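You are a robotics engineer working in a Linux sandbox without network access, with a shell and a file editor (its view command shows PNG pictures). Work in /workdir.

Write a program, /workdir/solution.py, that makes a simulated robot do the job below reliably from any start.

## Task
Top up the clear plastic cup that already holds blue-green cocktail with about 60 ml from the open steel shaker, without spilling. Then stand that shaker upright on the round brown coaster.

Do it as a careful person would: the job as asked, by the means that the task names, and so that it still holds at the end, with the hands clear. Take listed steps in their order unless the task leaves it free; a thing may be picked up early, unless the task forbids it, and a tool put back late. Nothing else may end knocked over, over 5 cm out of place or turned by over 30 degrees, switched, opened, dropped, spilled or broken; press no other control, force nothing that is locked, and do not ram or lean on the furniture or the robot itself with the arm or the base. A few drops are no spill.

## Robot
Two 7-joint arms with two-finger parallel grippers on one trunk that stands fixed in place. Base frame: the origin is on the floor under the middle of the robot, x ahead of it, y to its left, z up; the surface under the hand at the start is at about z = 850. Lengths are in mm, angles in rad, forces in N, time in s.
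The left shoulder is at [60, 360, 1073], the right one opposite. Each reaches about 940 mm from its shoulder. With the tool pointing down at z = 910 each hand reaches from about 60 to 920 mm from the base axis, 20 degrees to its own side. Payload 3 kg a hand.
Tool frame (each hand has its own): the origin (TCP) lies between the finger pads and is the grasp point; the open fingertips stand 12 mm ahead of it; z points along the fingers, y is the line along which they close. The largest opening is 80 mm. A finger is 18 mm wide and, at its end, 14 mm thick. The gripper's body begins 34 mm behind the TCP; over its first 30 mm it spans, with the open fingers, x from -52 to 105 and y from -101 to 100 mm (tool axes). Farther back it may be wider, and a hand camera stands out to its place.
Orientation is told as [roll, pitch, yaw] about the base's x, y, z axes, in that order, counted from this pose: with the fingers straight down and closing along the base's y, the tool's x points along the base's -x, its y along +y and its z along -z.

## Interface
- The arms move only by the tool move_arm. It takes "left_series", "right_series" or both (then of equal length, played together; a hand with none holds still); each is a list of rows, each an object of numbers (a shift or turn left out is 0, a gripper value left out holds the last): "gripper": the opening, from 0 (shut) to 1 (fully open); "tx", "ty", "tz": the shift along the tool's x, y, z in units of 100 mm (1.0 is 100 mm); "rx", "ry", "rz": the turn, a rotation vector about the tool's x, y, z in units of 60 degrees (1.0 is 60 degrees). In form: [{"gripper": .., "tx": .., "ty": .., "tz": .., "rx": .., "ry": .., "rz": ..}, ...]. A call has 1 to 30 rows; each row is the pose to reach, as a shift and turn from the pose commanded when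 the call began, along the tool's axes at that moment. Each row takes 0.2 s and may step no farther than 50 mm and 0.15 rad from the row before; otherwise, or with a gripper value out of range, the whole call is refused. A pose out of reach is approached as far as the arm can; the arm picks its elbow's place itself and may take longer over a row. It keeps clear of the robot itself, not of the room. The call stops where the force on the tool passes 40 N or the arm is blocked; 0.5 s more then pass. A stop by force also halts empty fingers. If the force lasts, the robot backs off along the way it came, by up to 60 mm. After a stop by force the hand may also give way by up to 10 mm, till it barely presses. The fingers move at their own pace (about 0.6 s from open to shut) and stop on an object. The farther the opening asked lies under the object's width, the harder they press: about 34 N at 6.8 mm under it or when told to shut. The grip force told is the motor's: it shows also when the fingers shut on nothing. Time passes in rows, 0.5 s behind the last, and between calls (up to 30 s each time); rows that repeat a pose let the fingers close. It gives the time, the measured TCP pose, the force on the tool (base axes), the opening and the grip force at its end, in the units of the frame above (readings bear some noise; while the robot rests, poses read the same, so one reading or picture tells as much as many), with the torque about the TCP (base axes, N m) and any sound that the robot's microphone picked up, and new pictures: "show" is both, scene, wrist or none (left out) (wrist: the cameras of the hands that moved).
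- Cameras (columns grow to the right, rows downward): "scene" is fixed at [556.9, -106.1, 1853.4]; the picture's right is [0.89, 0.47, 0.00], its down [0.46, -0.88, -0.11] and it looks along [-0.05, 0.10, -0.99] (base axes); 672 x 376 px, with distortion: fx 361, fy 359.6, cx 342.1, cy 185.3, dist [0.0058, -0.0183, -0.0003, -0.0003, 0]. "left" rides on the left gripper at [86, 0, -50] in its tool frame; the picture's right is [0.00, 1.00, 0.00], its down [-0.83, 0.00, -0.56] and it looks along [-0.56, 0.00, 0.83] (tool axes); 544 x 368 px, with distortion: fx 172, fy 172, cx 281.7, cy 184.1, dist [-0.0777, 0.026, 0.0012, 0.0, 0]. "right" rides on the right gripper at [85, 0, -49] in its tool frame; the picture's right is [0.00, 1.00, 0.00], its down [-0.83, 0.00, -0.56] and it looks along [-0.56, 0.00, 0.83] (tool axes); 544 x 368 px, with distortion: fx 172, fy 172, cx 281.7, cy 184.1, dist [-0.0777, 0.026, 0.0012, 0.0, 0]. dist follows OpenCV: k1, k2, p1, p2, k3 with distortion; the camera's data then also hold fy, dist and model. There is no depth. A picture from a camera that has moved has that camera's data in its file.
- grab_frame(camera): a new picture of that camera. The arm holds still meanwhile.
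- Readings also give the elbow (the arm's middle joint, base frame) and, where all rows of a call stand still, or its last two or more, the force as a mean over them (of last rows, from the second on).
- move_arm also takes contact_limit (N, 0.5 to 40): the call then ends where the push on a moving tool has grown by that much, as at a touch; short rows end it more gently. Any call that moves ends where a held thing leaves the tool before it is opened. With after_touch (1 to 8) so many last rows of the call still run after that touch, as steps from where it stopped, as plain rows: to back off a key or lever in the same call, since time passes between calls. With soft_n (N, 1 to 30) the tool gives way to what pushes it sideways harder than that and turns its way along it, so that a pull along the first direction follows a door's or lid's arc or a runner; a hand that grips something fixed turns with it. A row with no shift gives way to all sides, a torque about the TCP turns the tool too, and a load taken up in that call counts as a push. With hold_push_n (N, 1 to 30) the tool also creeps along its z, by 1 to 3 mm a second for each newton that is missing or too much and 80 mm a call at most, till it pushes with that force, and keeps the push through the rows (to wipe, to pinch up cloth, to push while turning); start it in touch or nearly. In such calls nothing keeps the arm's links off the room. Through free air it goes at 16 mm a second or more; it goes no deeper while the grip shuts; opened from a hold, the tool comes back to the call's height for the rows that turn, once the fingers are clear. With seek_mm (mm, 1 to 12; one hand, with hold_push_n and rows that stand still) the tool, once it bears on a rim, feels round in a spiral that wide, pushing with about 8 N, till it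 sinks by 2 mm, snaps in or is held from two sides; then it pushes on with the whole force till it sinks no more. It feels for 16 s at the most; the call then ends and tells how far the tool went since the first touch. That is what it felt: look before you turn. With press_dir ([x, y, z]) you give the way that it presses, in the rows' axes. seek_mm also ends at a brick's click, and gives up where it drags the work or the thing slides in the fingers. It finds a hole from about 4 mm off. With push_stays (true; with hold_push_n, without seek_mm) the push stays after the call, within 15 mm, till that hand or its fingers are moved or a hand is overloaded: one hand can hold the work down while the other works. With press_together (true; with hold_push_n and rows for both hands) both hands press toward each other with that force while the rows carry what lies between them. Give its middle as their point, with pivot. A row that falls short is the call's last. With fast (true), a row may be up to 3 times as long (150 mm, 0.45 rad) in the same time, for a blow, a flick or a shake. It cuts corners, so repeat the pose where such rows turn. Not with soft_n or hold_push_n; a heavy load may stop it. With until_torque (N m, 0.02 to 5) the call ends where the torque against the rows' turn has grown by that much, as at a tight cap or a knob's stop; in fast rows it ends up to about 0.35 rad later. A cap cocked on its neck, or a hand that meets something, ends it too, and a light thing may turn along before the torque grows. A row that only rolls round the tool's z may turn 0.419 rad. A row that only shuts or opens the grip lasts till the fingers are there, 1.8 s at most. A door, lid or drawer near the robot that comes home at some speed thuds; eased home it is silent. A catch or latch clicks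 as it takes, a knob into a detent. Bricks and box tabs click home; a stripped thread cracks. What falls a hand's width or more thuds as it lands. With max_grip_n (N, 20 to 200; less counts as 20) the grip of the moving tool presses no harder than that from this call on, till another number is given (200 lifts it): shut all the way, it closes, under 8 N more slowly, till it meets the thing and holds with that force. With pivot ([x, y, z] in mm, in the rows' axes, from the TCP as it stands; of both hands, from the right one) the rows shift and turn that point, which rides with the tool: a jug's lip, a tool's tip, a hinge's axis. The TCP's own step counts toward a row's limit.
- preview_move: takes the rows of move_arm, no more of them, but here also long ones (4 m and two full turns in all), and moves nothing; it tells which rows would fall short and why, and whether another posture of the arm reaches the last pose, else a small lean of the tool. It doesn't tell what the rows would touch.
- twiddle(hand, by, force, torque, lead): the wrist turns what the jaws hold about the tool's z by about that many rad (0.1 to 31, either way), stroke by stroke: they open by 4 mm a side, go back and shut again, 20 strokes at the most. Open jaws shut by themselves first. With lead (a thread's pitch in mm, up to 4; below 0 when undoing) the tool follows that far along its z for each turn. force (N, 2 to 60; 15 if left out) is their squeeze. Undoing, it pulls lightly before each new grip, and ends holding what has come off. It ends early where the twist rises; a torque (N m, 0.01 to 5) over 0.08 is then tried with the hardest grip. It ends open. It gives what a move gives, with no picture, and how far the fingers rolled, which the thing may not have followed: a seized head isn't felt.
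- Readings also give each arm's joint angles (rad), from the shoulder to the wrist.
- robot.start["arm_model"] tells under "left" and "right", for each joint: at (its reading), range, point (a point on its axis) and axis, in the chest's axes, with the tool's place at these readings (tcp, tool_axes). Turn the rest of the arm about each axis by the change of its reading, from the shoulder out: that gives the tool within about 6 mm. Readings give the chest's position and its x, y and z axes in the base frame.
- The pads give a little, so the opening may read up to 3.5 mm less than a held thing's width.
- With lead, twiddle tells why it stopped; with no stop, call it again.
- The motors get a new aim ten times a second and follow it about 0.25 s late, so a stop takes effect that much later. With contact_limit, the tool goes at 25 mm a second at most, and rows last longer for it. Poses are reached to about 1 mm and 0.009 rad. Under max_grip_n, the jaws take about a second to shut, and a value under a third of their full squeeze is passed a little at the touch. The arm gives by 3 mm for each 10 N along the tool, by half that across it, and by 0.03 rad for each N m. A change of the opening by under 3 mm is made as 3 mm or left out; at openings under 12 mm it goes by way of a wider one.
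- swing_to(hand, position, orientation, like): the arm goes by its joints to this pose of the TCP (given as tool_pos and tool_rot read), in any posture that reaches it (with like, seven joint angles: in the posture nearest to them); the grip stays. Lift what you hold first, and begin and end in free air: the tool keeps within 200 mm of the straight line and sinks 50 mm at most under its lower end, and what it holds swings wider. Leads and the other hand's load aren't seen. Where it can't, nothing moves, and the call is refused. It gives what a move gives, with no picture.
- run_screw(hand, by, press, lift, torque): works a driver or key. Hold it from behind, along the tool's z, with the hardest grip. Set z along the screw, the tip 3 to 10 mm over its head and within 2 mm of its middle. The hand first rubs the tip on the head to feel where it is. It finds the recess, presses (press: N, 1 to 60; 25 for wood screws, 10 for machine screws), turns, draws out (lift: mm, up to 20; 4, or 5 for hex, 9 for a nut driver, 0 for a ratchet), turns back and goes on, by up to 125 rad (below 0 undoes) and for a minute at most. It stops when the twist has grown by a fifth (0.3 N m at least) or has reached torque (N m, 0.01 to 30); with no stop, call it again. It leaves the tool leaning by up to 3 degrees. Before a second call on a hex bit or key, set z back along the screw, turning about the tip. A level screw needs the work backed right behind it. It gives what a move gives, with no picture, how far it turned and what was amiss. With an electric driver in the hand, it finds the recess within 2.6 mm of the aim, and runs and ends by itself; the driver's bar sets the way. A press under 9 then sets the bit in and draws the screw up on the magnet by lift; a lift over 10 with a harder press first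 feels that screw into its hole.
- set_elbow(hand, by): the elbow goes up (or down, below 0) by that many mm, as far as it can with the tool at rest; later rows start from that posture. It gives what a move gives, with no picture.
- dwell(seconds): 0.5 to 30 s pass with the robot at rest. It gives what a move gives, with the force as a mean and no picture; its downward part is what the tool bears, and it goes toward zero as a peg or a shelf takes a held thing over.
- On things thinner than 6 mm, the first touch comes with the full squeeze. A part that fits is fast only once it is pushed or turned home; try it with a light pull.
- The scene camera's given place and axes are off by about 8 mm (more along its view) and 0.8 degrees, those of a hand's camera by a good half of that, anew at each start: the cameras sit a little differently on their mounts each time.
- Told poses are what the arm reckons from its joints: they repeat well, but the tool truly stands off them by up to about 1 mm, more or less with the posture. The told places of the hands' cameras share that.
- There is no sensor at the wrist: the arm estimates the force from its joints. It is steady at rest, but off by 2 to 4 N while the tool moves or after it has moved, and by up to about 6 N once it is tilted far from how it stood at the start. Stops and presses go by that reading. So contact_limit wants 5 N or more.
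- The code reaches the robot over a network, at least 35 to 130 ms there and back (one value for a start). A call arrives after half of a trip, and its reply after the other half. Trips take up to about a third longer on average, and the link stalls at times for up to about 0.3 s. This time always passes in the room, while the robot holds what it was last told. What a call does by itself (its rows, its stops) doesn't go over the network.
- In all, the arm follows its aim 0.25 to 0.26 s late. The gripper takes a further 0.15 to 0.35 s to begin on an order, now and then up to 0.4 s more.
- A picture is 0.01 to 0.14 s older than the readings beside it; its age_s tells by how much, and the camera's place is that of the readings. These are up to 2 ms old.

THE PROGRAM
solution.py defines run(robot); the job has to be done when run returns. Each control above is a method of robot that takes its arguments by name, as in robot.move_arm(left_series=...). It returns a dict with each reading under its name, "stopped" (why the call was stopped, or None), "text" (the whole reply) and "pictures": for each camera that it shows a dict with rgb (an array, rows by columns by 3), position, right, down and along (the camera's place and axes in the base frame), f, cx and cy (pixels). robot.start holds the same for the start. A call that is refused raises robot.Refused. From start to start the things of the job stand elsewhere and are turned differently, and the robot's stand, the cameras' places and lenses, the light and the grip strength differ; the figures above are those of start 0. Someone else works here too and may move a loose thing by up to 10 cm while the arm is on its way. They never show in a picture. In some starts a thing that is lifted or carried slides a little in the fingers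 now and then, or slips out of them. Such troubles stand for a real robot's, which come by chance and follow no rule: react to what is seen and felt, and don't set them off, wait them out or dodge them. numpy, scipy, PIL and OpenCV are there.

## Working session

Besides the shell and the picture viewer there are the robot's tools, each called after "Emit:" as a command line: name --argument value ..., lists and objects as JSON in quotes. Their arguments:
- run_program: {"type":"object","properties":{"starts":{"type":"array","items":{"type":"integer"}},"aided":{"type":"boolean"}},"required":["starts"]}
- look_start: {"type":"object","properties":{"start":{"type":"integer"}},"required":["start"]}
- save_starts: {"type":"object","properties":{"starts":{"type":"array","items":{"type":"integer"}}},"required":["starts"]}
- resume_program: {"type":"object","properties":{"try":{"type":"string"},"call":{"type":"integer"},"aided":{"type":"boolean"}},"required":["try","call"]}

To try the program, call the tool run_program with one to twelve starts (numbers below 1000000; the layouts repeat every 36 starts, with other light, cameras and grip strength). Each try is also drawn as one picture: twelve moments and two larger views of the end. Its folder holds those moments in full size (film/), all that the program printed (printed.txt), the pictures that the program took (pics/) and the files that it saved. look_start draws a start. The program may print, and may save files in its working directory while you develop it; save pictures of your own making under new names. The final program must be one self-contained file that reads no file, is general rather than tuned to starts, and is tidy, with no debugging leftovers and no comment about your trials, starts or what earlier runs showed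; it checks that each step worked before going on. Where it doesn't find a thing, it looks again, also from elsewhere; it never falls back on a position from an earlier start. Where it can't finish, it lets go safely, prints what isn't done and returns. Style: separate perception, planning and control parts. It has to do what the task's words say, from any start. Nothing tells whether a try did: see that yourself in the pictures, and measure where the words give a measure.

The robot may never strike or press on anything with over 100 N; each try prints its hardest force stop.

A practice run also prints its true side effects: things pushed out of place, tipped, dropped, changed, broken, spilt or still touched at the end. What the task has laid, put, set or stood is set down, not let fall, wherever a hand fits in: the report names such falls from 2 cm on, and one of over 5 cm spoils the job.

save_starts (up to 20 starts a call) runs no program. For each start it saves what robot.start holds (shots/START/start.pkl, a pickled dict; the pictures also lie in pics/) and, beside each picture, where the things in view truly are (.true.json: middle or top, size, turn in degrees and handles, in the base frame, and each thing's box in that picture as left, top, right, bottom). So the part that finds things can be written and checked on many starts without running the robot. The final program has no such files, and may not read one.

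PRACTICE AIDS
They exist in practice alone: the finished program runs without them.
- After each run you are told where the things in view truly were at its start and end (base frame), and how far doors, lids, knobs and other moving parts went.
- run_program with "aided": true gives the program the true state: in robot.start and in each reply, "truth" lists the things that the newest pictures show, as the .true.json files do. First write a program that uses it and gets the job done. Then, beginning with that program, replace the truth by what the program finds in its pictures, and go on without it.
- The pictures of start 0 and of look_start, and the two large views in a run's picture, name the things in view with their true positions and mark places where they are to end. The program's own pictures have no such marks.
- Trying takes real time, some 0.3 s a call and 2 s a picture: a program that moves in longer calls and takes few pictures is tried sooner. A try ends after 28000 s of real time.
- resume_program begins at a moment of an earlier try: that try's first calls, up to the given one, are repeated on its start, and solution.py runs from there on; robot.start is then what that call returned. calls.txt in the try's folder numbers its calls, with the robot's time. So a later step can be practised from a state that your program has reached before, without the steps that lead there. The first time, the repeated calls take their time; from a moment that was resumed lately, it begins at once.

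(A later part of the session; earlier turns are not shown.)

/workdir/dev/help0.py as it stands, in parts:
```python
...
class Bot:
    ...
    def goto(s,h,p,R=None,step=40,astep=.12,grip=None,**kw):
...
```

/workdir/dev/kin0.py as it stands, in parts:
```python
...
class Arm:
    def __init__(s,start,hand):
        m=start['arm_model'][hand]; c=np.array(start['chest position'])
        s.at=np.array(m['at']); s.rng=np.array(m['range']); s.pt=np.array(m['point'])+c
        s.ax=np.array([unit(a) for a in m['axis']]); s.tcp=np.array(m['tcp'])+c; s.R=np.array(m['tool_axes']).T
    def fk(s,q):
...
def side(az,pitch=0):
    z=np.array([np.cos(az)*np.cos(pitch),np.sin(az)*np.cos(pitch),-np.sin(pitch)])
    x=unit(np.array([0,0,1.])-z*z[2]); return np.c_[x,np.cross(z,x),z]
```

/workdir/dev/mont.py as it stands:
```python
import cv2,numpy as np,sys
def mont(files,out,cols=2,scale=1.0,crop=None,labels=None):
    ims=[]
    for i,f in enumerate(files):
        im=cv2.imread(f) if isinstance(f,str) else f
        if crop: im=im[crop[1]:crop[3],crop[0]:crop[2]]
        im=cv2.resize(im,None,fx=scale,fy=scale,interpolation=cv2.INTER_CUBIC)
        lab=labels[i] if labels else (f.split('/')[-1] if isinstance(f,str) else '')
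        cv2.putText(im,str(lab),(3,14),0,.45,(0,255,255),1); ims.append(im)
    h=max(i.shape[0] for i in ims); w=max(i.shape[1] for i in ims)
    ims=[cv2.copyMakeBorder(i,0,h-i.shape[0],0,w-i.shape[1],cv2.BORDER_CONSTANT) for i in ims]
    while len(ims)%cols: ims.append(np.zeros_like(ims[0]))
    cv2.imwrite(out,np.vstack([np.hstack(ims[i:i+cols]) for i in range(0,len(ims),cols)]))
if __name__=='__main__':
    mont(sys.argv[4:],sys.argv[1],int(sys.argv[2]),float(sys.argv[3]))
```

View /workdir/pics/a.png

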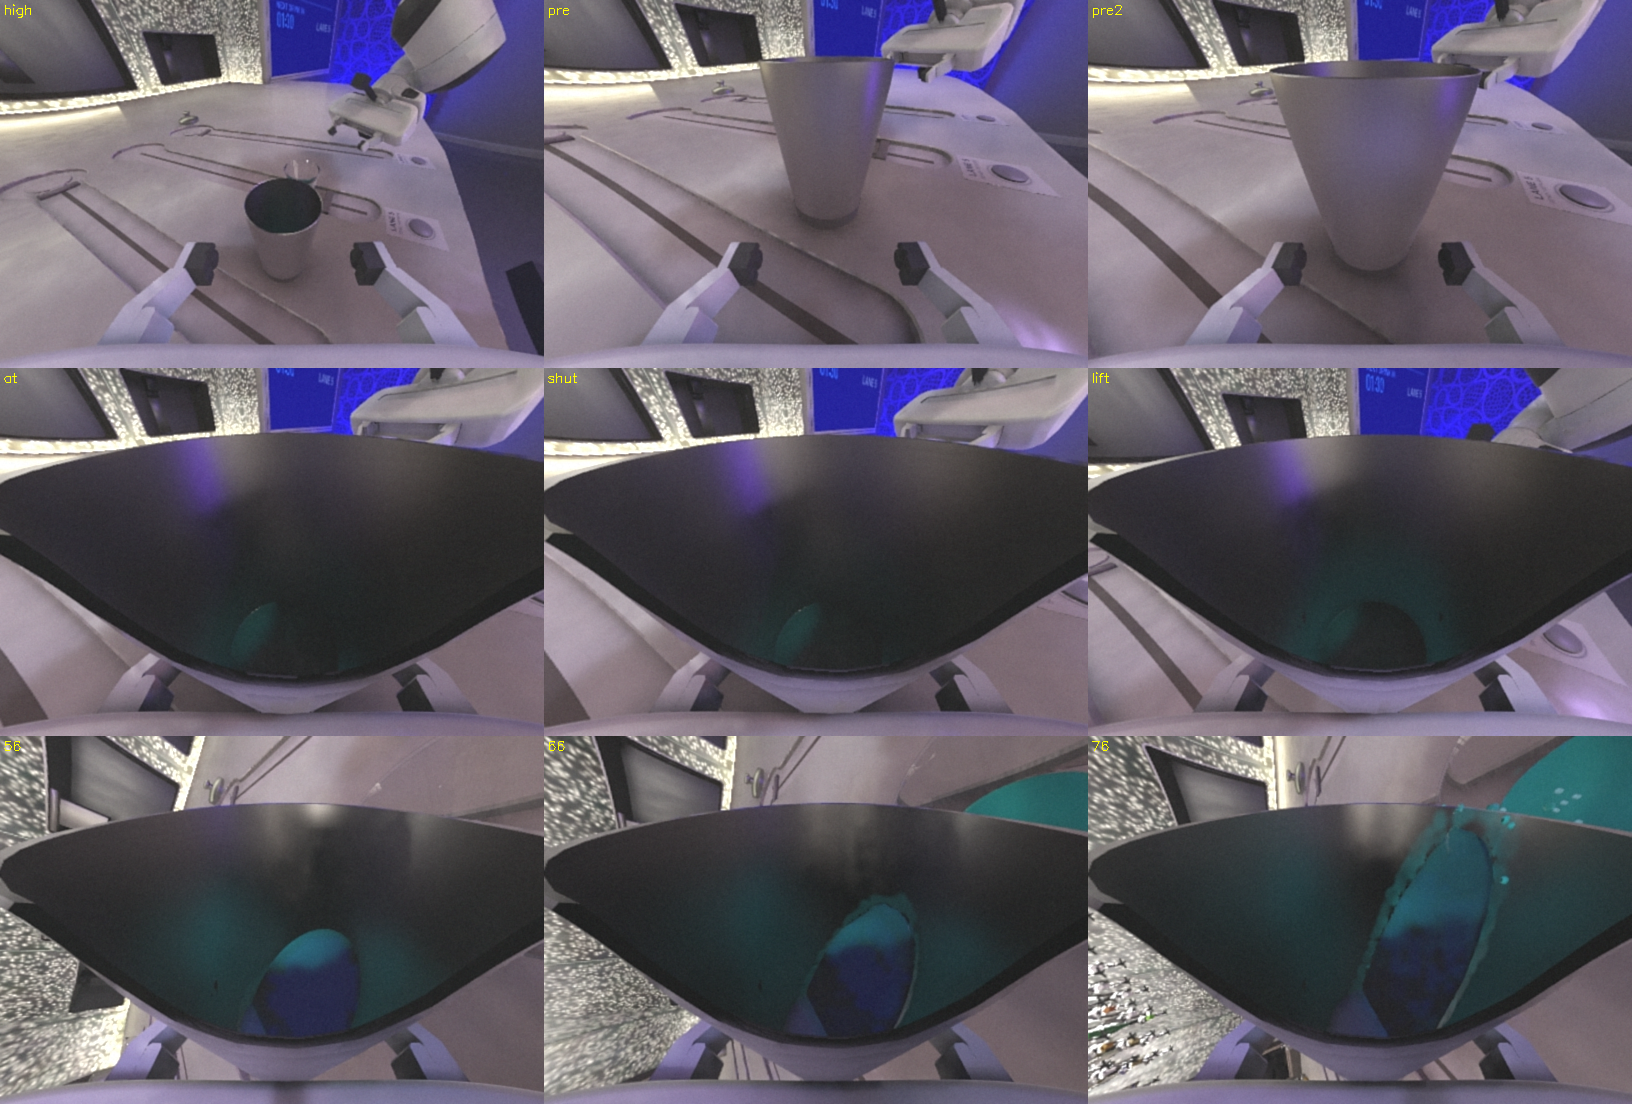

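View /workdir/pics/b.png

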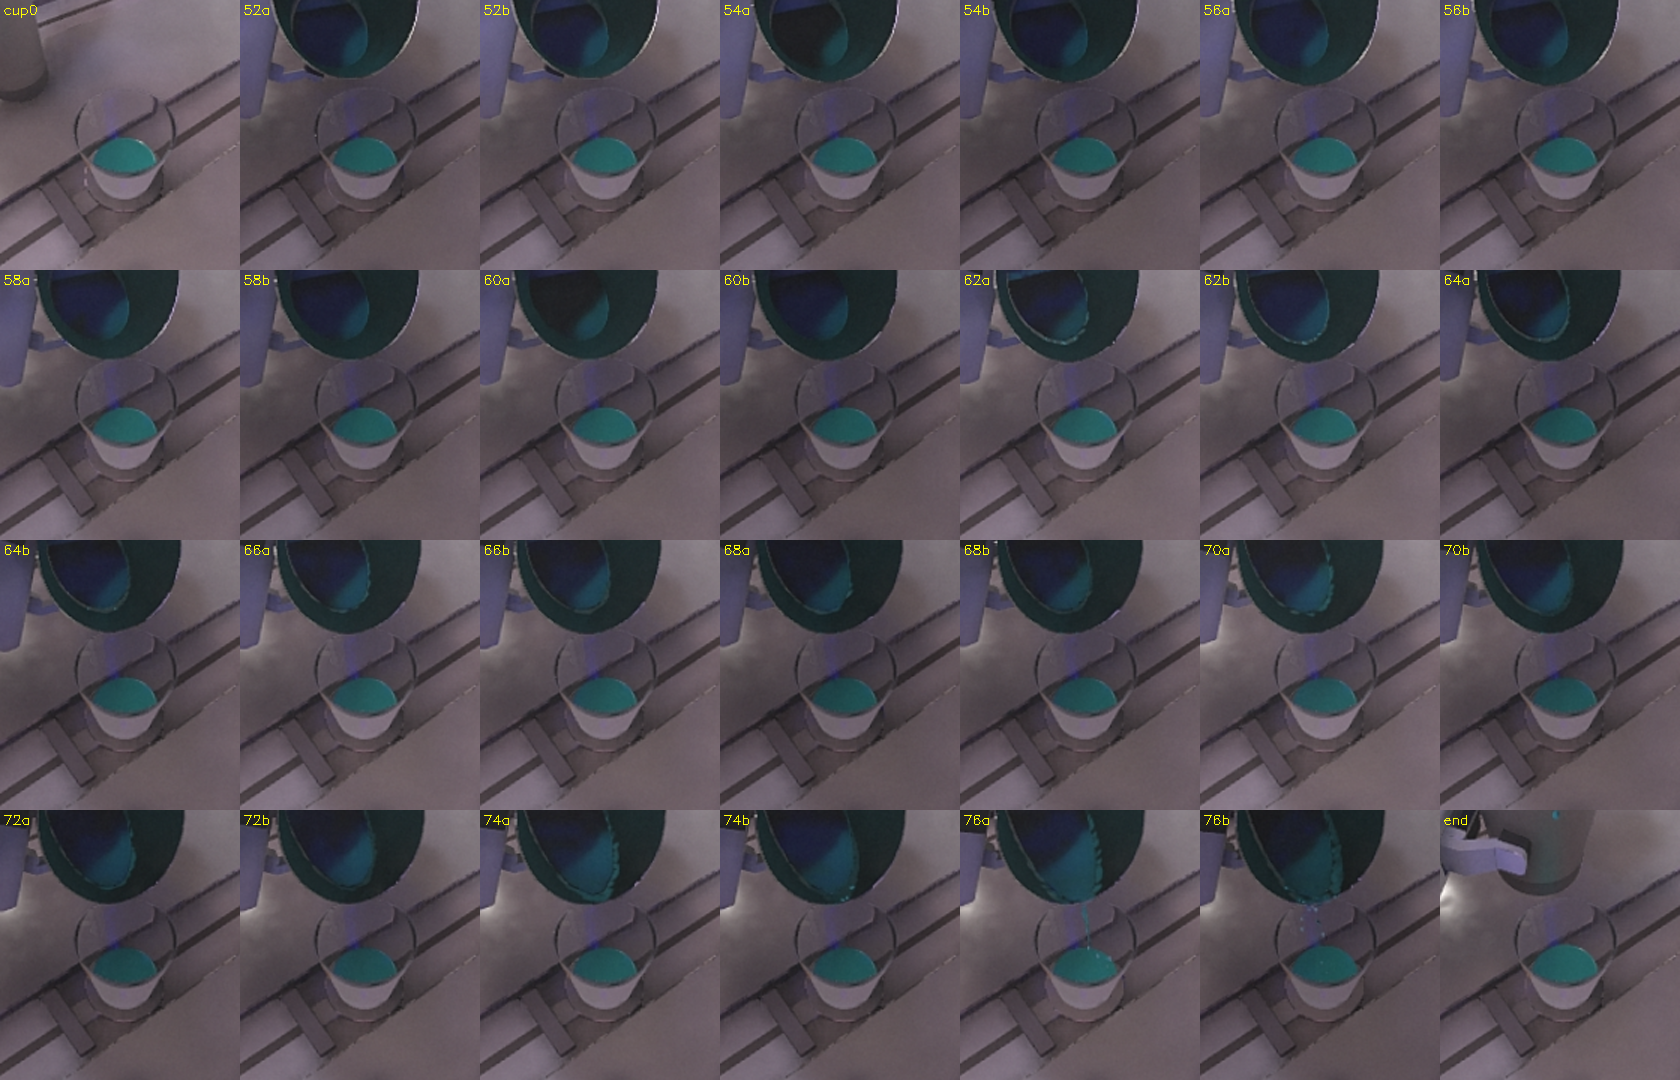

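```bash
cd /workdir/dev; cat > t4.py <<'E'
from cam0 import *
from mont import mont
import pickle
log=pickle.load(open('../runs/004_start0/log.pkl','rb'))
L=[l for l in log if l[1]=='right'][-4:]
mont([l[2]['rgb'][:,:,::-1] for l in L],'../pics/b.png',4,3,crop=(215,10,345,200),labels=[l[0] for l in L])
print(log[-1][3]['text'])
E
python3 t4.py; tail -12 ../runs/004_start0/calls.txt
```

```text
taken
92 99.1 s dwell
93 99.2 s grab_frame
94 99.2 s grab_frame
95 100.4 s move_arm
96 101.9 s move_arm
97 103.5 s move_arm
98 105.0 s move_arm
99 106.7 s move_arm
100 108.8 s move_arm
101 110.0 s move_arm
102 110.0 s grab_frame
103 112.5 s dwell
```

View /workdir/pics/b.png

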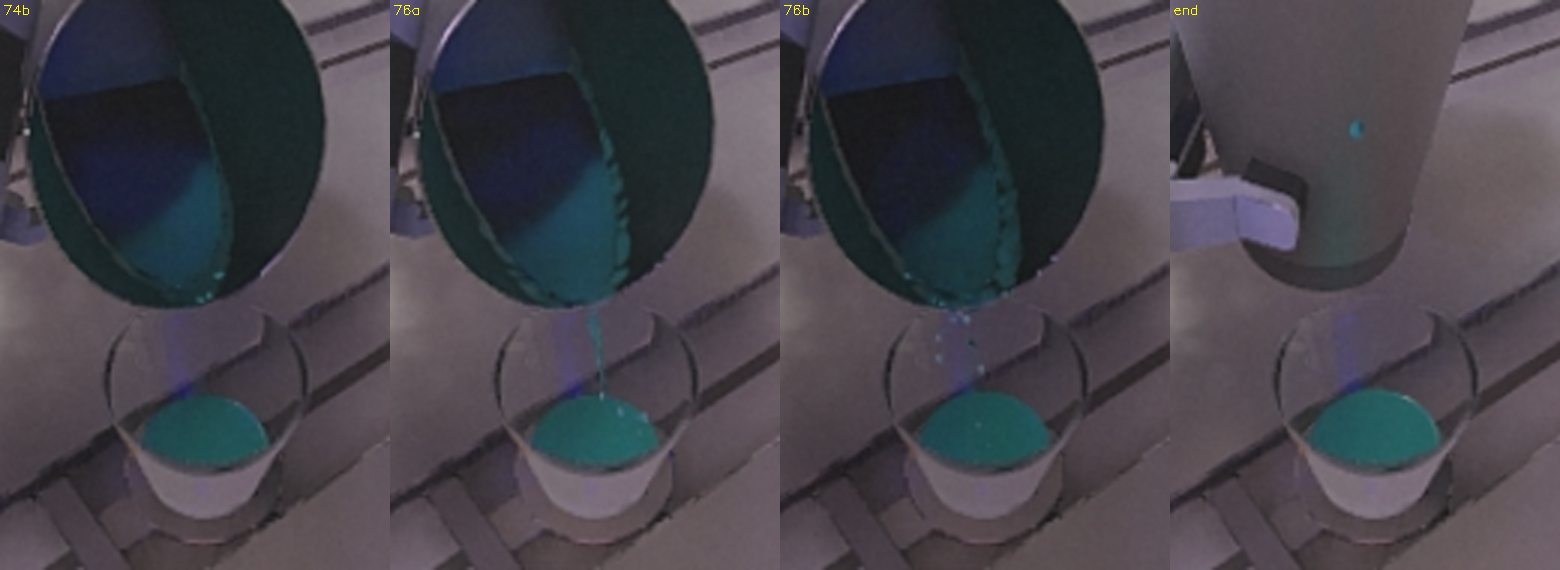

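```bash
cd /workdir/dev; cat > e3.py <<'E'
def run(robot):
    b=Bot(robot)
    cup=np.array([656.,-252,919])
    azp=-.6; d=azp-np.radians(60); e=np.array([np.cos(d),np.sin(d),0]); Rp=side(azp,np.radians(5)); up=np.array([np.cos(azp),np.sin(azp),0])
    lip=5.5*up+[0,0,86]+42.5*e
    def pose(th):
        T=Rot.from_rotvec(np.cross([0,0,1],e)*np.radians(th)).as_matrix()
        hl=np.interp(th,[0,30,50,60,80],[150,90,35,22,18])
        return cup-14*e+[0,0,hl]-T@lip,T@Rp
    print(list(robot.start.keys()))
    o=b.goto('left',*pose(0),step=10,astep=.04); print(o['text']); print(list(o.keys()))
    b.goto('right',b.pose('right')[0]+[0,-60,100])
    o=b.goto('left',*pose(0),step=10,astep=.04); print(o['text'][:600])
E
cat kin0.py help0.py e3.py > ../solution.py
```

```text
(no output)
```

Emit:
resume_program --try "004_start0" --call 100

```text
start 0: the program ran to its end; ended at 112 s after 3 calls; force stops 0; side effects: shaker is still touched; picture: runs/005_start0/film.png
truly, at the start (base frame, mm): shaker tin middle [583.0, -94.0, 920.0], turned 129.0 degrees; cup of cocktail middle [656.0, -252.0, 882.0], turned -90.0 degrees; coaster middle [548.0, 167.0, 853.0], turned 141.0 degrees; fifth lane button middle [408.0, -310.0, 853.0], slid to -0.0 (shut 0.0, open 3.0); fifth lane carriage middle [634.0, -258.0, 843.0], slid to 600.0 (shut 0.0, open 674.0); third lane button middle [388.0, 292.0, 853.0], slid to -0.0 (shut 0.0, open 3.0); fourth lane button middle [384.0, -6.0, 853.0], slid to -0.0 (shut 0.0, open 3.0)
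truly, at the end (base frame, mm): shaker tin middle [662.0, -190.0, 994.0], turned 147.0 degrees; cup of cocktail middle [656.0, -252.0, 882.0], turned -90.0 degrees; coaster middle [548.0, 167.0, 853.0], turned 141.0 degrees; fifth lane carriage middle [634.0, -258.0, 843.0], slid to 600.0 (shut 0.0, open 674.0); fifth lane button middle [408.0, -310.0, 853.0], slid to -0.0 (shut 0.0, open 3.0); sixth lane button middle [442.0, -605.0, 853.0], slid to -0.0 (shut 0.0, open 3.0); fourth lane button middle [384.0, -6.0, 853.0], slid to -0.0 (shut 0.0, open 3.0)
truly, parts that move: fifth lane button slides from 0 (shut) to 3 (open) mm: -0 at the start, -0 to -0 on the way, -0 at the end; fifth lane carriage slides from 0 (shut) to 674 (open) mm: 600 at the start, 600 to 600 on the way, 600 at the end; third lane button slides from 0 (shut) to 3 (open) mm: -0 at the start, -0 to -0 on the way, -0 at the end; fourth lane button slides from 0 (shut) to 3 (open) mm: -0 at the start, -0 to -0 on the way, -0 at the end; sixth lane button slides from 0 (shut) to 3 (open) mm: -0 at the start, -0 to -0 on the way, -0 at the end
['stopped', 'text', 'time', 'left_tool_pos', 'left_tool_rot', 'left_force', 'left_ft_torque', 'left_finger_gap', 'left_finger_force', 'left_joint angles', 'left_elbow', 'right_tool_pos', 'right_tool_rot', 'right_force', 'right_ft_torque', 'right_finger_gap', 'right_finger_force', 'right_joint angles', 'right_elbow', "left joints allow a turn about the tool's z of", 'chest position', 'chest axes', 'pictures', 'arm_model']
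time: 110.0
left_tool_pos: [657.5, -179.3, 975.2]
left_tool_rot: [-0.679, 1.309, 1.872]
left_force: [-0.4, -0.2, -3.9]
left_ft_torque: [-0.03, -0.03, -0.31]
left_finger_gap: 74.7
left_finger_force: 33.9
left_joint angles: [1.747, 1.726, -1.522, 1.489, 2.857, 0.351, 1.796]
left_elbow: [87.0, 39.1, 1020.2]
left hand out of reach, approached as far as the arm can: row 3 (row 3: joint 2, 5 at its end (1 is at the shoulder); short by 1.0 mm and 0.052 rad)
right_tool_pos: [611.1, -368.4, 963.2]
right_tool_rot: [0.005, 0.974, -1.934]
right_force: [-4.0, -2.1, -2.3]
right_ft_torque: [0.15, -0.23, -0.47]
right_finger_gap: 79.9
right_finger_force: 0.0
right_joint angles: [-1.227, 0.351, 1.03, 2.265, 0.991, 0.827, 0.941]
right_elbow: [177.0, -476.1, 1355.1]
left joints allow a turn about the tool's z of: [5.411, -0.175]
chest position: [0.0, -0.2, 1072.9]
chest axes: [[1.0, 0.0, -0.0001], [0.0, 1.0, 0.0001], [0.0001, -0.0001, 1.0]]
['stopped', 'text', 'time', 'left_tool_pos', 'left_tool_rot', 'left_force', 'left_ft_torque', 'left_finger_gap', 'left_finger_force', 'left_joint angles', 'left_elbow', 'left hand out of reach, approached as far as the arm can', 'right_tool_pos', 'right_tool_rot', 'right_force', 'right_ft_torque', 'right_finger_gap', 'right_finger_force', 'right_joint angles', 'right_elbow', "left joints allow a turn about the tool's z of", 'chest position', 'chest axes', 'pictures']
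time: 112.3
left_tool_pos: [656.8, -184.1, 979.5]
left_tool_rot: [-0.553, 1.337, 2.004]
left_force: [1.6, 0.4, -3.1]
left_ft_torque: [0.15, 0.01, -0.4]
left_finger_gap: 74.7
left_finger_force: 33.9
left_joint angles: [1.742, 1.719, -1.524, 1.473, 2.85, 0.337, 1.841]
left_elbow: [88.0, 39.1, 1021.9]
left hand out of reach, approached as far as the arm can: row 3 (row 3: joint 2, 5 at its end (1 is at the shoulder); short by 2.0 mm and 0.07 rad)
right_tool_pos: [610.6, -428.4, 1064.0]
right_tool_rot: [0.009, 0.972, -1.936]
right_force: [-2.7, 0.0, -0.6]
right_ft_torque: [0.09, -0.13, -0.27]
righ
```

```bash
mkdir -p /workdir/src; cd /workdir/src; cat > a_common.py <<'E'
"""Top up the cocktail cup with 60 ml from the shaker, then stand the shaker on the coaster.

One hand takes the shaker from the side, low down where it fits between the fingers, and tilts
it over the cup. The other hand's camera reads the level in the cup meanwhile. If the pouring
hand cannot reach the coaster, it sets the shaker down for the other hand to take over.

Lengths are in mm, angles in rad, volumes in ml; places are in the base frame unless named
otherwise. The parts are: shapes and frames, perception, planning, control.
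"""
import warnings
from dataclasses import dataclass

import cv2
import numpy as np
from scipy.optimize import least_squares
from scipy.spatial.transform import Rotation

# ======================================================================================
# Shapes and frames
# ======================================================================================

POUR_ML = 60.0

TABLE_Z = 850.0
SHAKER_HEIGHT = 140.0
SHAKER_FOOT_R = 34.5
SHAKER_RIM_R = 42.5
CUP_RIM_Z = 919.0
CUP_RIM_R = 38.0
COASTER_R = 50.0
COASTER_Z = 856.0

HANDS = ("right", "left")
UP = np.array([0.0, 0.0, 1.0])
TOOL_DOWN = np.diag([-1.0, 1.0, -1.0])


class Trouble(Exception):
    """A step did not work; the job may be taken up again after a new look."""


def other(hand):
    return "left" if hand == "right" else "right"


def unit(vector):
    return vector / np.linalg.norm(vector, axis=-1, keepdims=True)


def wrap(angle):
    return (angle + np.pi) % (2 * np.pi) - np.pi


def heading(azimuth):
    """Level unit vectors for an array of azimuths."""
    return np.stack([np.cos(azimuth), np.sin(azimuth), np.zeros_like(azimuth)], axis=-1)


def bearing(origin, target):
    return np.arctan2(target[1] - origin[1], target[0] - origin[0])


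def on_level(place, z):
    return np.array([place[0], place[1], z], float)


def apart(a, b):
    """Distance between two places, seen from above."""
    return float(np.hypot(a[0] - b[0], a[1] - b[1]))


def turn(rotvec):
    """Rotation matrices for an array of rotation vectors."""
    rotvec = np.asarray(rotvec, float)
    return Rotation.from_rotvec(rotvec.reshape(-1, 3)).as_matrix().reshape(rotvec.shape + (3,))


def turn_between(a, b):
    """The least rotation that takes unit vector a to unit vector b."""
    axis = np.cross(a, b)
    size = np.linalg.norm(axis)
    return np.eye(3) if size < 1e-9 else turn(axis / size * np.arctan2(size, a @ b))


def rotvec_of(matrix):
    return Rotation.from_matrix(matrix).as_rotvec()


def axes_from_angles(angles):
    return Rotation.from_euler("xyz", angles).as_matrix() @ TOOL_DOWN


def angles_from_axes(axes):
    with warnings.catch_warnings():
        warnings.simplefilter("ignore")  # gimbal lock is harmless here
        return Rotation.from_matrix(axes @ TOOL_DOWN.T).as_euler("xyz")


def side_axes(azimuth, pitch):
    """Tool axes with the fingers pointing along azimuth, dipped by pitch, camera on top."""
    ahead = heading(np.asarray(azimuth, float))
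    z = ahead * np.cos(pitch) - UP * np.sin(pitch)
    x = ahead * np.sin(pitch) + UP * np.cos(pitch)
    return np.stack([x, np.cross(z, x), z], axis=-1)


def circle(centre, radius, count, axis=UP):
    angles = np.arange(count) * 2 * np.pi / count
    return centre + radius * heading(angles) @ turn_between(UP, axis).T


GRASP_HEIGHT = 56.5  # as low as the gripper's body allows; higher up the shaker is too wide
GRASP_PITCH = np.radians(5.0)
GRASP_SHORT = 6.0  # the TCP stays this far before the shaker's axis, so that the palm is clear


@dataclass
class Grip:
    """How the shaker sits in the hand: the middle of its rim and its axis, in the tool frame."""

    rim: np.ndarray
    axis: np.ndarray

    @classmethod
    def intended(cls):
        axes = side_axes(0.0, GRASP_PITCH)
        return cls(axes.T @ [GRASP_SHORT, 0.0, SHAKER_HEIGHT - GRASP_HEIGHT], axes.T @ UP)

    @property
    def foot(self):
        return self.rim - SHAKER_HEIGHT * self.axis

    def outline(self):
        """Points on the shaker's wall, in the tool frame."""
        return np.vstack([
            circle(self.foot + share * SHAKER_HEIGHT * self.axis,
                   SHAKER_FOOT_R + share * (SHAKER_RIM_R - SHAKER_FOOT_R), 8, self.axis)
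            for share in np.linspace(0, 1, 4)])

    def upright_axes(self, azimuth):
        """Tool axes that hold the shaker upright, with the fingers pointing along azimuth."""
        axes = side_axes(0.0, GRASP_PITCH)
        axes = turn_between(axes @ self.axis, UP) @ axes
        return turn(np.asarray(azimuth, float)[..., None] * UP) @ axes

    def upright_pose(self, foot, azimuth):
        axes = self.upright_axes(azimuth)
        return foot - axes @ self.foot, axes
E
cat > c_plan.py <<'E'


# ======================================================================================
# Planning
# ======================================================================================

# Balls that cover the hand and the wrist, in the tool frame: x, y, z, radius, wanted clearance.
HAND_BALLS = np.array(
    [(0, 0, z, 47, 6) for z in (-125, -165, -205, -250)]
    + [(0, y, -125, 33, 8) for y in (-65, 65)]
    + [(0, y, -57, 25, 8) for y in (-80, -40, 0, 40, 80)]
    + [(0, y, -80, 30, 8) for y in (-74, 0, 74)]
    + [(-36, 0, -57, 17, 1), (91, 0, -63, 22, 6), (52, 0, -80, 14, 6)]
    + [(0, y, z, 14, 5) for y in (-48, 48) for z in (0, -22)], float)
LINK_RADII = np.array([65, 65, 62, 62, 62, 62, 62, 45, 42, 45, 60, 55], float)
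LINK_CLEARANCE = 8.0
FORE_LINKS = 5  # balls from this one on may come near the arm's own pedestal
ARM_GAP = 25.0  # kept between the two arms
CEILING_Z = 1680.0
MAST = (-160.0, 0.0, 45.0, 2000.0)

PARK = {"right": np.array([400.0, -470.0, 1230.0]), "left": np.array([400.0, 470.0, 1230.0])}
LOW_CARRY, HIGH_CARRY = 30.0, 100.0  # height of the shaker's foot over the counter
MAX_TILT = np.radians(90.0)
# The way into a grasp: how far short of it and how far over it the hand is at each station.
FAR_LOOK, NEAR_LOOK, LINED_UP = (90.0, 170.0), (45.0, 40.0), (35.0, 0.0)


class Arm:
    """Kinematics of one arm; every method works on many postures at once."""

    def __init__(self, start, hand):
        model = start["arm_model"][hand]
        chest, chest_axes = np.array(start["chest position"]), np.array(start["chest axes"])
        self.hand = hand
        self.zero = np.array(model["at"])
        self.low, self.high = np.array(model["range"]).T
        self.points = np.array(model["point"]) @ chest_axes + chest
        self.axes = unit(np.array(model["axis"]) @ chest_axes)
        self.tcp = np.array(model["tcp"]) @ chest_axes + chest
        self.tool = (np.array(model["tool_axes"]) @ chest_axes).T
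        self.skews = np.cross(np.eye(3), self.axes[:, None, :])
        self.shoulder = self.points[1]
        self.forearm_sign = np.sign(self.axes[4] @ (self.points[4] - self.points[3]))
        self.inward = -np.sign(self.shoulder[1])

    def forward(self, joints):
        """TCP, tool axes, and the points and directions of the joints' axes."""
        count = len(joints)
        rot, shift = np.tile(np.eye(3), (count, 1, 1)), np.zeros((count, 3))
        points, axes = np.empty((count, 7, 3)), np.empty((count, 7, 3))
        for i, skew in enumerate(self.skews):
            points[:, i], axes[:, i] = rot @ self.points[i] + shift, rot @ self.axes[i]
            angle = (joints[:, i] - self.zero[i])[:, None, None]
            rot = rot @ (np.eye(3) + np.sin(angle) * skew + (1 - np.cos(angle)) * (skew @ skew))
            shift = points[:, i] - rot @ self.points[i]
        return rot @ self.tcp + shift, rot @ self.tool, points, axes

    def pursue(self, joints, tcp, tool, rounds):
        """Go for poses with the least joint motion, as the robot does. Also tells which arrived."""
        lever = 300.0
        for done in range(rounds + 1):
            at, now, points, axes = self.forward(joints)
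            twist = np.cross(now, tool, axis=1).sum(axis=2) / 2
            cosine = ((now * tool).sum(axis=(1, 2)) - 1) / 2
            sine = np.linalg.norm(twist, axis=1) + 1e-9
            error = np.hstack([(tcp - at) / lever, twist * (np.arctan2(sine, cosine) / sine)[:, None]])
            if done == rounds:
                return joints, np.linalg.norm(error, axis=1) < 0.006
            columns = np.concatenate([np.cross(axes, at[:, None] - points) / lever, axes], axis=2)
            gram = columns.transpose(0, 2, 1) @ columns + 1e-3 * np.eye(6)
            step = (columns @ np.linalg.solve(gram, error[..., None]))[..., 0]
            step /= np.maximum(1.0, np.abs(step).max(axis=1, keepdims=True) / 0.5)
            joints = np.clip(joints + step, self.low, self.high)

    def postures(self, tcp, tool, seeds):
        """Various postures for each pose: the index of the pose, and the joint angles."""
        index = np.repeat(np.arange(len(tcp)), seeds)
        middle, spread = (self.low + self.high) / 2, (self.high - self.low) / 2
        spread = spread * [0.55, 0.6, 0.6, 0.6, 0.95, 0.7, 0.7]
        guesses = middle + spread * np.random.default_rng(0).uniform(-1, 1, (len(index), 7))
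        joints, arrived = self.pursue(guesses, tcp[index], tool[index], 30)
        arrived &= self.slack(joints) > 0.1
        return index[arrived], joints[arrived]

    def slack(self, joints):
        return np.minimum(joints - self.low, self.high - joints).min(axis=1)

    def balls(self, joints, grip=None):
        """Centres, radii and wanted clearances of balls that cover the arm and what it holds."""
        tcp, tool, points, axes = self.forward(joints)
        shoulder, upper, elbow, wrist = (points[:, i] for i in (1, 2, 3, 4))
        along, across = axes[:, 4] * self.forearm_sign, axes[:, 5] * self.inward
        links = [(shoulder + upper) / 2, upper, elbow + 45 * axes[:, 3], elbow - 45 * axes[:, 3]]
        links += [wrist - back * along + aside * across for back, aside in
                  ((384, 0), (320, 0), (260, 0), (190, 50), (130, 80), (65, 90), (0, 78), (0, 0))]
        hand = HAND_BALLS
        if grip is not None:
            wall = grip.outline()
            hand = np.vstack([hand, np.hstack([wall, np.tile([2.0, 2.0], (len(wall), 1))])])
        centres = tcp[:, None] + hand[:, :3] @ tool.transpose(0, 2, 1)
        return (np.concatenate([np.stack(links, axis=1), centres], axis=1),
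                np.r_[LINK_RADII, hand[:, 3]],
                np.r_[np.full(len(links), LINK_CLEARANCE), hand[:, 4]])


def gap_to_post(centres, post):
    """Distance of points from an upright cylinder given as x, y, radius, top."""
    x, y, radius, top = post
    aside = np.hypot(centres[..., 0] - x, centres[..., 1] - y) - radius
    over = centres[..., 2] - top
    return np.hypot(np.maximum(aside, 0), np.maximum(over, 0)) + np.minimum(np.maximum(aside, over), 0)


def cup_posts(cup):
    """The cup, and the carriage that it stands on."""
    return [(cup[0], cup[1], CUP_RIM_R, CUP_RIM_Z), (cup[0], cup[1], 80.0, TABLE_Z + 14.0)]


def shaker_posts(shaker):
    return [(shaker[0], shaker[1], SHAKER_RIM_R + 2.0, shaker[2] + SHAKER_HEIGHT)]


class Room:
    """What one arm has to keep clear of: the counter, things on it, and the other arm."""

    def __init__(self, arm, posts, rival):
        self.arm, self.posts, self.rival = arm, list(posts) + [MAST], rival

    def adding(self, posts):
        return Room(self.arm, self.posts[:-1] + list(posts), self.rival)

    def clearance(self, joints, grip=None):
        """The least gap beyond the wanted clearance, for each posture."""
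        centres, radii, wanted = self.arm.balls(joints, grip)
        gaps = np.minimum(CEILING_Z - centres[..., 2], 1e3)
        for post in self.posts:
            gaps = np.minimum(gaps, gap_to_post(centres, post))
        pedestal = (*self.arm.shoulder[:2], 95.0, self.arm.shoulder[2] + 75.0)
        gaps[:, FORE_LINKS:] = np.minimum(gaps[:, FORE_LINKS:], gap_to_post(centres[:, FORE_LINKS:], pedestal))
        places, sizes = self.rival
        squares = (centres ** 2).sum(-1)[..., None] - 2 * centres @ places.T + (places ** 2).sum(-1)
        gaps = np.minimum(gaps, (np.sqrt(np.maximum(squares, 0)) - sizes).min(axis=-1) - ARM_GAP)
        gaps = gaps - radii - wanted
        # The hand's height over the counter is set by the paths themselves; it only may not touch.
        over = centres[..., 2] - TABLE_Z - radii
        links = len(LINK_RADII)
        gaps[:, :links] = np.minimum(gaps[:, :links], over[:, :links] - LINK_CLEARANCE)
        return np.where(over[:, links:].min(axis=1) < -4.0, -1.0, gaps.min(axis=1))

    def follow(self, joints, path, grip=None):
        """Play paths (TCP and tool axes by candidate and step): last postures, and costs.

        The cost is infinite where the arm would touch something or not get there, and grows near
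        obstacles, the joints' ends and postures in which the joints have to race.
        """
        tcp, tool = path
        joints, cost = joints.copy(), np.zeros(len(joints))
        for step in range(tcp.shape[1]):
            live = np.flatnonzero(np.isfinite(cost))
            if not len(live):
                break
            at, now = self.arm.forward(joints[live])[:2]
            length = (np.linalg.norm(tcp[live, step] - at, axis=1) / 300
                      + np.linalg.norm(tool[live, step] - now, axis=(1, 2)) / 1.4 + 0.02)
            reached, arrived = self.arm.pursue(joints[live], tcp[live, step], tool[live, step], 4)
            race = np.abs(reached - joints[live]).max(axis=1) / length
            slack, gap = self.arm.slack(reached), self.clearance(reached, grip)
            strain = (np.maximum(0, 1 - slack / 0.4) ** 2 + np.maximum(0, 1 - gap / 20) ** 2
                      + np.maximum(0, race / 4 - 0.4) ** 2)
            strain[~arrived | (slack < 0.04) | (gap < 0) | (race > 7)] = np.inf
            joints[live], cost[live] = reached, np.maximum(cost[live], strain)
        return joints, cost

    def swing_cost(self, begin, ends, grip=None):
        """Cost of going by the joints from one posture to each of some others."""
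        shares = np.linspace(0, 1, 13)
        joints = (begin + shares[:, None, None] * (ends - begin)).reshape(-1, 7)
        gap = self.clearance(joints, grip).reshape(len(shares), -1)[1:].min(axis=0)
        tcp = self.arm.forward(joints)[0].reshape(len(shares), -1, 3)
        line = tcp[0] + shares[:, None, None] * (tcp[-1] - tcp[0])
        stray = np.linalg.norm(tcp - line, axis=-1).max(axis=0)
        sink = np.minimum(tcp[0, :, 2], tcp[-1, :, 2]) - tcp[..., 2].min(axis=0)
        cost = 0.02 * np.abs(ends - begin).sum(axis=1) + np.maximum(0, 1 - gap / 40) ** 2
        return np.where((gap > 5) & (stray < 190) & (sink < 45), cost, np.inf)


# ---- Paths: each gives the TCP and the tool axes, by candidate and step ----

def approach_path(foot, azimuth, stations):
    """Poses at stations (short of, over) on the way into a grasp of the shaker standing at foot."""
    tcp, tool = Grip.intended().upright_pose(foot, azimuth)
    short, over = np.array(stations, float).T
    tcp = tcp[:, None] - short[:, None] * heading(azimuth)[:, None] + over[:, None] * UP
    return tcp, np.repeat(tool[:, None], len(short), axis=1)


def carry_path(grip, foot, azimuth, goal, goal_azimuth, height, steps=12):
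    """The upright shaker goes up to the height of travel, across, and to its goal."""
    shares = np.r_[0.0, np.linspace(0, 1, steps + 1), 1.0]
    feet = foot[:, None] + shares[:, None] * (goal - foot)[:, None]
    feet[:, 1:-1, 2] = TABLE_Z + height[:, None]
    return grip.upright_pose(feet, azimuth[:, None] + shares * (goal_azimuth - azimuth)[:, None])


def pour_path(grip, cup, azimuth, aside, tilts):
    """The shaker leans by tilts toward azimuth + aside, with its lip coming over the cup."""
    tilts = np.asarray(tilts, float)
    way = heading(azimuth + aside)[:, None]
    lean = turn(np.cross(UP, way) * tilts[:, None])
    upright = grip.upright_axes(azimuth)[:, None]
    tool = lean @ upright
    lip = tool @ grip.rim + SHAKER_RIM_R * (lean @ way[..., None])[..., 0]
    degrees = np.degrees(tilts)
    before = np.interp(degrees, [0, 20, 45, 55], [70, 52, 12, 4])
    over = np.interp(degrees, [0, 20, 45, 55, 65, 75, 85], [101, 88, 48, 36, 27, 20, 14])
    tcp = on_level(cup, CUP_RIM_Z) - before[:, None] * way + over[:, None] * UP - lip
    lowest = ((tcp[..., 2, None] + tool[..., 2, :] @ HAND_BALLS[:, :3].T) - HAND_BALLS[:, 3]).min(axis=-1)
    tcp[..., 2] += np.maximum(0.0, TABLE_Z + 12.0 - lowest)
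    return tcp, tool


def pour_start(grip, cup, azimuth, aside):
    """Where the shaker's foot is before it begins to lean."""
    tcp, tool = pour_path(grip, cup, azimuth, aside, [0.0])
    return tcp[:, 0] + tool[:, 0] @ grip.foot


# ---- Search: options are grown step by step, and the best ones kept ----

class Options(dict):
    """Named arrays with one row for each way of doing the steps planned so far."""

    def __len__(self):
        return len(self["cost"])

    def rows(self, index):
        return Options({name: column[index] for name, column in self.items()})

    def branch(self, **choices):
        """Every row with every combination of the choices."""
        grid = np.meshgrid(np.arange(len(self)), *choices.values(), indexing="ij")
        grown = self.rows(grid[0].ravel())
        grown.update({name: column.ravel() for name, column in zip(choices, grid[1:])})
        return grown

    def best(self, count=None, per=None, each=1):
        """The feasible rows, cheapest first; at most `each` for one value of the columns `per`."""
        order = np.argsort(self["cost"])
        order = order[np.isfinite(self["cost"][order])]
        if per:
            taken, kept = {}, []
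            for row in order:
                key = tuple(round(float(self[name][row]), 3) for name in per)
                taken[key] = taken.get(key, 0) + 1
                if taken[key] <= each:
                    kept.append(row)
            order = np.array(kept, int)
        return self.rows(order[:count])

    def follow(self, room, path, grip=None):
        self["joints"], cost = room.follow(self["joints"], path, grip)
        self["cost"] = self["cost"] + cost


def holding_options(joints, foot, azimuth):
    """The one option of an arm that already holds the shaker."""
    return Options(joints=joints[None], foot=foot[None], azimuth=np.array([azimuth]), cost=np.zeros(1))


def plan_grasps(room, joints, foot):
    """Ways to swing to the shaker, take it and lift it."""
    arm = room.arm
    azimuths = bearing(arm.shoulder, foot) + np.radians(np.arange(-120, 121, 10))
    tcp, tool = approach_path(foot, azimuths, [FAR_LOOK])
    index, postures = arm.postures(tcp[:, 0], tool[:, 0], 40)
    beside = room.adding(shaker_posts(foot))
    options = Options(joints=postures, entry=postures, grasp=azimuths[index], azimuth=azimuths[index],
                      cost=np.zeros(len(index)))
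    stations = [FAR_LOOK, (75.0, 125.0), (60.0, 80.0), NEAR_LOOK, LINED_UP, (0.0, 0.0), (0.0, LOW_CARRY)]
    options.follow(room, approach_path(foot, options["grasp"], stations))
    options = options.best()
    options["cost"] += beside.swing_cost(joints, options["entry"])
    options["foot"] = np.tile(foot + LOW_CARRY * UP, (len(options), 1))
    options["elbow"] = np.round(options["joints"][:, [0, 4]] @ [1.0, 0.01] * 2)
    return options.best(per=("grasp", "elbow")).best(48, per=("grasp",), each=4)


def plan_pours(room, options, grip, cup, watcher_shoulder):
    """Ways to go on by carrying the shaker to the cup and leaning it toward the watching arm."""
    azimuths = bearing(room.arm.shoulder, cup) + np.radians(np.arange(-90, 91, 15))
    options = options.branch(pour=azimuths, aside=np.radians([-90, -75, -60, -45, 45, 60, 75, 90]),
                             to_cup=[LOW_CARRY, HIGH_CARRY])
    away = np.abs(wrap(options["pour"] + options["aside"] - bearing(cup, watcher_shoulder)))
    swivel = wrap(options["pour"] - options["azimuth"])
    options["cost"] = (options["cost"] + 0.25 * (options["to_cup"] > LOW_CARRY) + 0.05 * np.abs(swivel)
                       + 0.3 * np.maximum(0, away - 1.2) + 0.3 * np.abs(np.abs(options["aside"]) - 1.25))
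    options = options.rows((away < np.radians(125)) & (np.abs(swivel) < 2.2))
    start = pour_start(grip, cup, options["pour"], options["aside"])
    goal_azimuth = options["azimuth"] + wrap(options["pour"] - options["azimuth"])
    options.follow(room, carry_path(grip, options["foot"], options["azimuth"], start, goal_azimuth,
                                    options["to_cup"], steps=8), grip)
    options["foot"], options["azimuth"] = start, goal_azimuth
    options = options.best(900)
    options["upright"] = options["joints"]
    tilts = np.linspace(0, MAX_TILT, 10)[1:]
    options.follow(room, pour_path(grip, cup, options["pour"], options["aside"], tilts), grip)
    options["joints"] = options["upright"]
    return options.best()


def plan_placings(room, options, grip, spot):
    """Ways to go on by standing the shaker on the spot, letting go and drawing back."""
    azimuths = bearing(room.arm.shoulder, spot) + np.radians(np.arange(-100, 101, 10))
    options = options.branch(place=azimuths, to_spot=[LOW_CARRY, HIGH_CARRY])
    swivel = wrap(options["place"] - options["azimuth"])
    options["cost"] = options["cost"] + 0.25 * (options["to_spot"] > LOW_CARRY) + 0.05 * np.abs(swivel)
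    goal = np.tile(spot, (len(options), 1))
    options.follow(room, carry_path(grip, options["foot"], options["azimuth"], goal,
                                    options["azimuth"] + swivel, options["to_spot"]), grip)
    options = options.best(300)
    stations = [LINED_UP, NEAR_LOOK, (60.0, 80.0), (75.0, 125.0), FAR_LOOK]
    options.follow(room, approach_path(spot, options["place"], stations))
    return options.best()
E
cd ../dev; cat > lib.py <<'E'
import json,pickle,glob,sys,time,os
_src=''.join(open(f).read() for f in sorted(glob.glob('/workdir/src/[a-d]_*.py')))
open('/tmp/_all.py','w').write(_src)
exec(compile(_src,'/tmp/_all.py','exec'))
np.set_printoptions(precision=2,suppress=True,linewidth=170)
def load(s):
    st=pickle.load(open(f'/workdir/shots/{s}/start.pkl','rb')); th={}
    for c in ['scene','left','right']:
        for t in json.load(open(f'/workdir/shots/{s}/pics/000_{c}.true.json'))['things']: th.setdefault(t['name'],t)
    return st,{k:np.array(th[n]['centre'][:2]+[z]) for k,n,z in (('shaker','shaker tin',850.),('cup','cup of cocktail',919.),('coaster','coaster',856.))}
E
cat > p1.py <<'E'
from lib import *
for s in map(int,sys.argv[1:]):
    st,T=load(s); arms={h:Arm(st,h) for h in HANDS}
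    park={h:arms[h].pursue(arms[h].zero[None],PARK[h][None],TOOL_DOWN[None],30)[0] for h in HANDS}
    out=f'{s:2d}'
    for h in HANDS:
        t=time.time(); c,r,_=arms[other(h)].balls(park[other(h)])
        room=Room(arms[h],cup_posts(T['cup']),(c[0],r)); G=Grip.intended()
        g=plan_grasps(room,park[h][0],T['shaker']); o=f' | {h[0]} g{len(g)}'
        if len(g):
            o+=f" {g['cost'][0]:.2f}"
            p=plan_pours(room,g,G,T['cup'],arms[other(h)].shoulder); o+=f' p{len(p)}'
            if len(p):
                o+=f" {p['cost'][0]:.2f}"
                l=plan_placings(room,p.best(40,per=('pour','aside'),each=2),G,T['coaster']); o+=f' l{len(l)}'
                b=l if len(l) else p
                o+=f" {b['cost'][0]:.2f} "+str([int(np.degrees(b[k][0])) for k in ('grasp','pour','aside','place') if k in b])+f" {b['to_cup'][0]:.0f}"
        out+=(o+f' {time.time()-t:.1f}s').ljust(75)
    print(out,flush=True)
E
export OMP_NUM_THREADS=1; (python3 p1.py $(seq 0 17) > /tmp/o1 2>&1 & python3 p1.py $(seq 18 35) > /tmp/o2 2>&1; wait); cat /tmp/o1 /tmp/o2
```

```text
 0 | r g43 0.08 p847 0.63 l300 0.84 [-63, -79, -59, -22] 30 3.9s              | l g48 0.09 p526 0.52 l300 0.68 [-80, -75, -59, -71] 30 3.6s             
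 1 | r g21 0.10 p561 0.65 l291 0.87 [-37, -79, -59, -10] 30 2.3s              | l g24 0.11 p324 0.53 l300 0.70 [-72, -75, -59, -76] 30 2.3s             
 2 | r g20 0.09 p395 0.67 l186 0.88 [-56, -69, -59, -6] 30 1.7s               | l g16 0.13 p118 0.55 l112 0.72 [-60, -60, -59, -58] 30 1.0s             
 3 | r g48 0.08 p776 0.67 l276 0.87 [-59, -69, -59, -26] 30 3.5s              | l g35 0.10 p259 0.54 l275 0.70 [-72, -60, -59, -63] 30 2.4s             
 4 | r g19 0.10 p318 0.76 l230 0.95 [-28, -51, -59, -9] 30 1.6s               | l g26 0.12 p168 0.55 l300 0.71 [-62, -56, -59, -58] 30 1.8s             
 5 | r g45 0.08 p780 0.66 l257 0.85 [-57, -65, -59, -47] 30 3.3s              | l g45 0.10 p540 0.53 l299 0.69 [-72, -73, -59, -73] 30 3.1s             
 6 | r g16 0.11 p348 0.54 l135 0.95 [64, 72, 59, 70] 30 1.5s                  | l g0 0.1s                                                               
 7 | r g34 0.09 p569 0.69 l0 0.69 [-55, -61, -59] 30 2.3s                     | l g36 0.10 p463 0.53 l300 0.69 [-76, -71, -59, -69] 30 2.8s             
 8 | r g12 0.11 p205 0.76 l46 1.15 [-31, -51, -59, 34] 30 1.3s                | l g15 0.13 p100 0.55 l143 0.71 [-61, -56, -59, -55] 30 1.0s             
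 9 | r g3 0.27 p54 0.90 l125 1.12 [-6, -61, -59, 12] 30 0.8s                  | l g17 0.12 p215 0.55 l300 0.71 [-75, -71, -59, -69] 30 1.6s             
10 | r g48 0.07 p653 0.68 l212 0.92 [-53, -51, -59, 0] 30 3.4s                | l g30 0.11 p178 0.65 l258 0.81 [-67, -56, -59, -53] 30 1.9s             
11 | r g7 0.11 p132 0.73 l0 0.73 [-12, -69, -59] 30 1.1s                      | l g0 0.1s                                                               
12 | r g38 0.08 p857 0.62 l300 0.82 [-67, -79, -59, -35] 30 3.2s              | l g42 0.10 p472 0.53 l267 0.71 [-82, -75, -59, -97] 30 3.2s             
13 | r g48 0.08 p769 0.66 l0 0.66 [-66, -69, -59] 30 3.2s                     | l g48 0.10 p370 0.54 l197 0.70 [-75, -60, -59, -63] 30 2.8s             
14 | r g48 0.07 p662 0.66 l230 0.88 [-61, -65, -59, -1] 30 3.4s               | l g48 0.09 p559 0.55 l281 0.71 [-82, -58, -59, -55] 30 3.0s             
15 | r g48 0.08 p788 0.66 l293 0.82 [-24, -20, 59, -23] 30 3.3s               | l g48 0.09 p573 0.53 l300 0.69 [-84, -73, -59, -74] 30 3.0s             
16 | r g48 0.07 p610 0.67 l263 0.93 [-51, -50, -59, -4] 30 3.2s               | l g40 0.10 p389 0.60 l280 0.76 [-72, -58, -59, -58] 30 2.7s             
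17 | r g34 0.08 p683 0.64 l0 0.64 [-55, -75, -59] 30 2.5s                     | l g33 0.10 p370 0.52 l152 0.70 [-77, -73, -59, -57] 30 2.5s             
18 | r g48 0.07 p734 0.63 l182 0.85 [-14, -15, 59, 35] 30 4.0s                | l g48 0.08 p544 0.52 l272 0.69 [-101, -73, -59, -74] 30 3.6s            
19 | r g37 0.08 p670 0.67 l191 0.88 [-60, -69, -59, -7] 30 2.6s               | l g30 0.11 p216 0.54 l277 0.70 [-69, -60, -59, -59] 30 1.9s             
20 | r g17 0.10 p407 0.68 l192 0.91 [-34, -70, -59, 3] 30 1.8s                | l g11 0.14 p3 1.65 l24 1.99 [-54, -58, -59, -67] 30 0.7s                
21 | r g36 0.08 p678 0.67 l289 0.85 [-62, -69, -59, -40] 30 2.8s              | l g29 0.11 p203 0.54 l300 0.70 [-60, -60, -59, -58] 30 1.9s             
22 | r g48 0.07 p771 0.66 l287 0.83 [-26, -24, 59, -22] 30 3.5s               | l g48 0.10 p370 0.54 l300 0.70 [-75, -60, -59, -58] 30 3.0s             
23 | r g15 0.10 p270 0.71 l0 0.71 [-30, -65, -59] 30 1.2s                     | l g15 0.12 p195 0.55 l100 0.72 [-61, -58, -59, -50] 30 1.2s             
24 | r g48 0.07 p606 0.67 l0 0.67 [-33, -21, 59] 30 3.2s                      | l g32 0.11 p192 0.55 l149 0.71 [-69, -56, -59, -60] 30 1.9s             
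25 | r g18 0.10 p523 0.53 l147 0.96 [67, 74, 59, 72] 30 2.0s                  | l g0 0.1s                                                               
26 | r g34 0.09 p708 0.64 l300 0.84 [-54, -75, -59, -34] 30 3.0s              | l g37 0.10 p438 0.52 l257 0.69 [-86, -88, -59, -96] 30 3.5s             
27 | r g48 0.06 p685 0.67 l300 0.85 [-60, -64, -59, -42] 30 3.8s              | l g48 0.09 p471 0.59 l271 0.85 [-86, -60, -59, -113] 30 3.9s            
28 | r g48 0.08 p808 0.66 l198 0.87 [-42, -24, 59, 21] 30 3.3s                | l g34 0.11 p232 0.54 l300 0.71 [-65, -60, -59, -62] 30 2.0s             
29 | r g26 0.10 p526 0.55 l0 0.55 [100, 101, 59] 30 2.2s                      | l g20 0.12 p269 0.54 l238 0.72 [-81, -78, -59, -61] 30 2.0s             
30 | r g12 0.12 p223 0.56 l0 0.56 [73, 101, 59] 30 1.4s                       | l g17 0.12 p238 0.55 l300 0.71 [-75, -78, -59, -79] 30 2.0s             
31 | r g4 0.13 p83 0.59 l0 0.59 [58, 101, 59] 30 0.9s                         | l g0 0.1s                                                               
32 | r g36 0.08 p822 0.64 l194 0.87 [-63, -75, -59, 3] 30 3.1s                | l g43 0.09 p484 0.52 l290 0.69 [-88, -88, -59, -105] 30 3.3s            
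33 | r g48 0.07 p735 0.66 l300 0.82 [-18, -20, 59, -18] 30 3.4s               | l g48 0.08 p572 0.53 l235 0.69 [-86, -73, -59, -84] 30 3.1s             
34 | r g28 0.10 p590 0.67 l0 0.67 [-36, -78, -59] 30 2.4s                     | l g30 0.11 p348 0.53 l300 0.69 [-81, -78, -59, -78] 30 2.7s             
35 | r g9 0.13 p204 0.58 l267 1.00 [60, 101, 59, 96] 30 1.3s                  | l g2 0.61 p16 1.06 l288 1.22 [-45, -78, -59, -77] 30 0.6s               
```

```bash
cd /workdir/dev; cat > t5.py <<'E'
from lib import *
from mont import mont
ims=[];lab=[]
for s in (0,3,4,8,9,11):
    st,T=load(s)
    for h in HANDS:
        im=st['pictures'][h]['rgb'][:,:,::-1]; ims.append(np.hstack([im[225:310,165:240],im[225:310,325:400]])); lab.append(f'{s}{h}')
mont(ims,'../pics/a.png',4,2.5,labels=lab)
E
python3 t5.py
```

```text
(no output)
```

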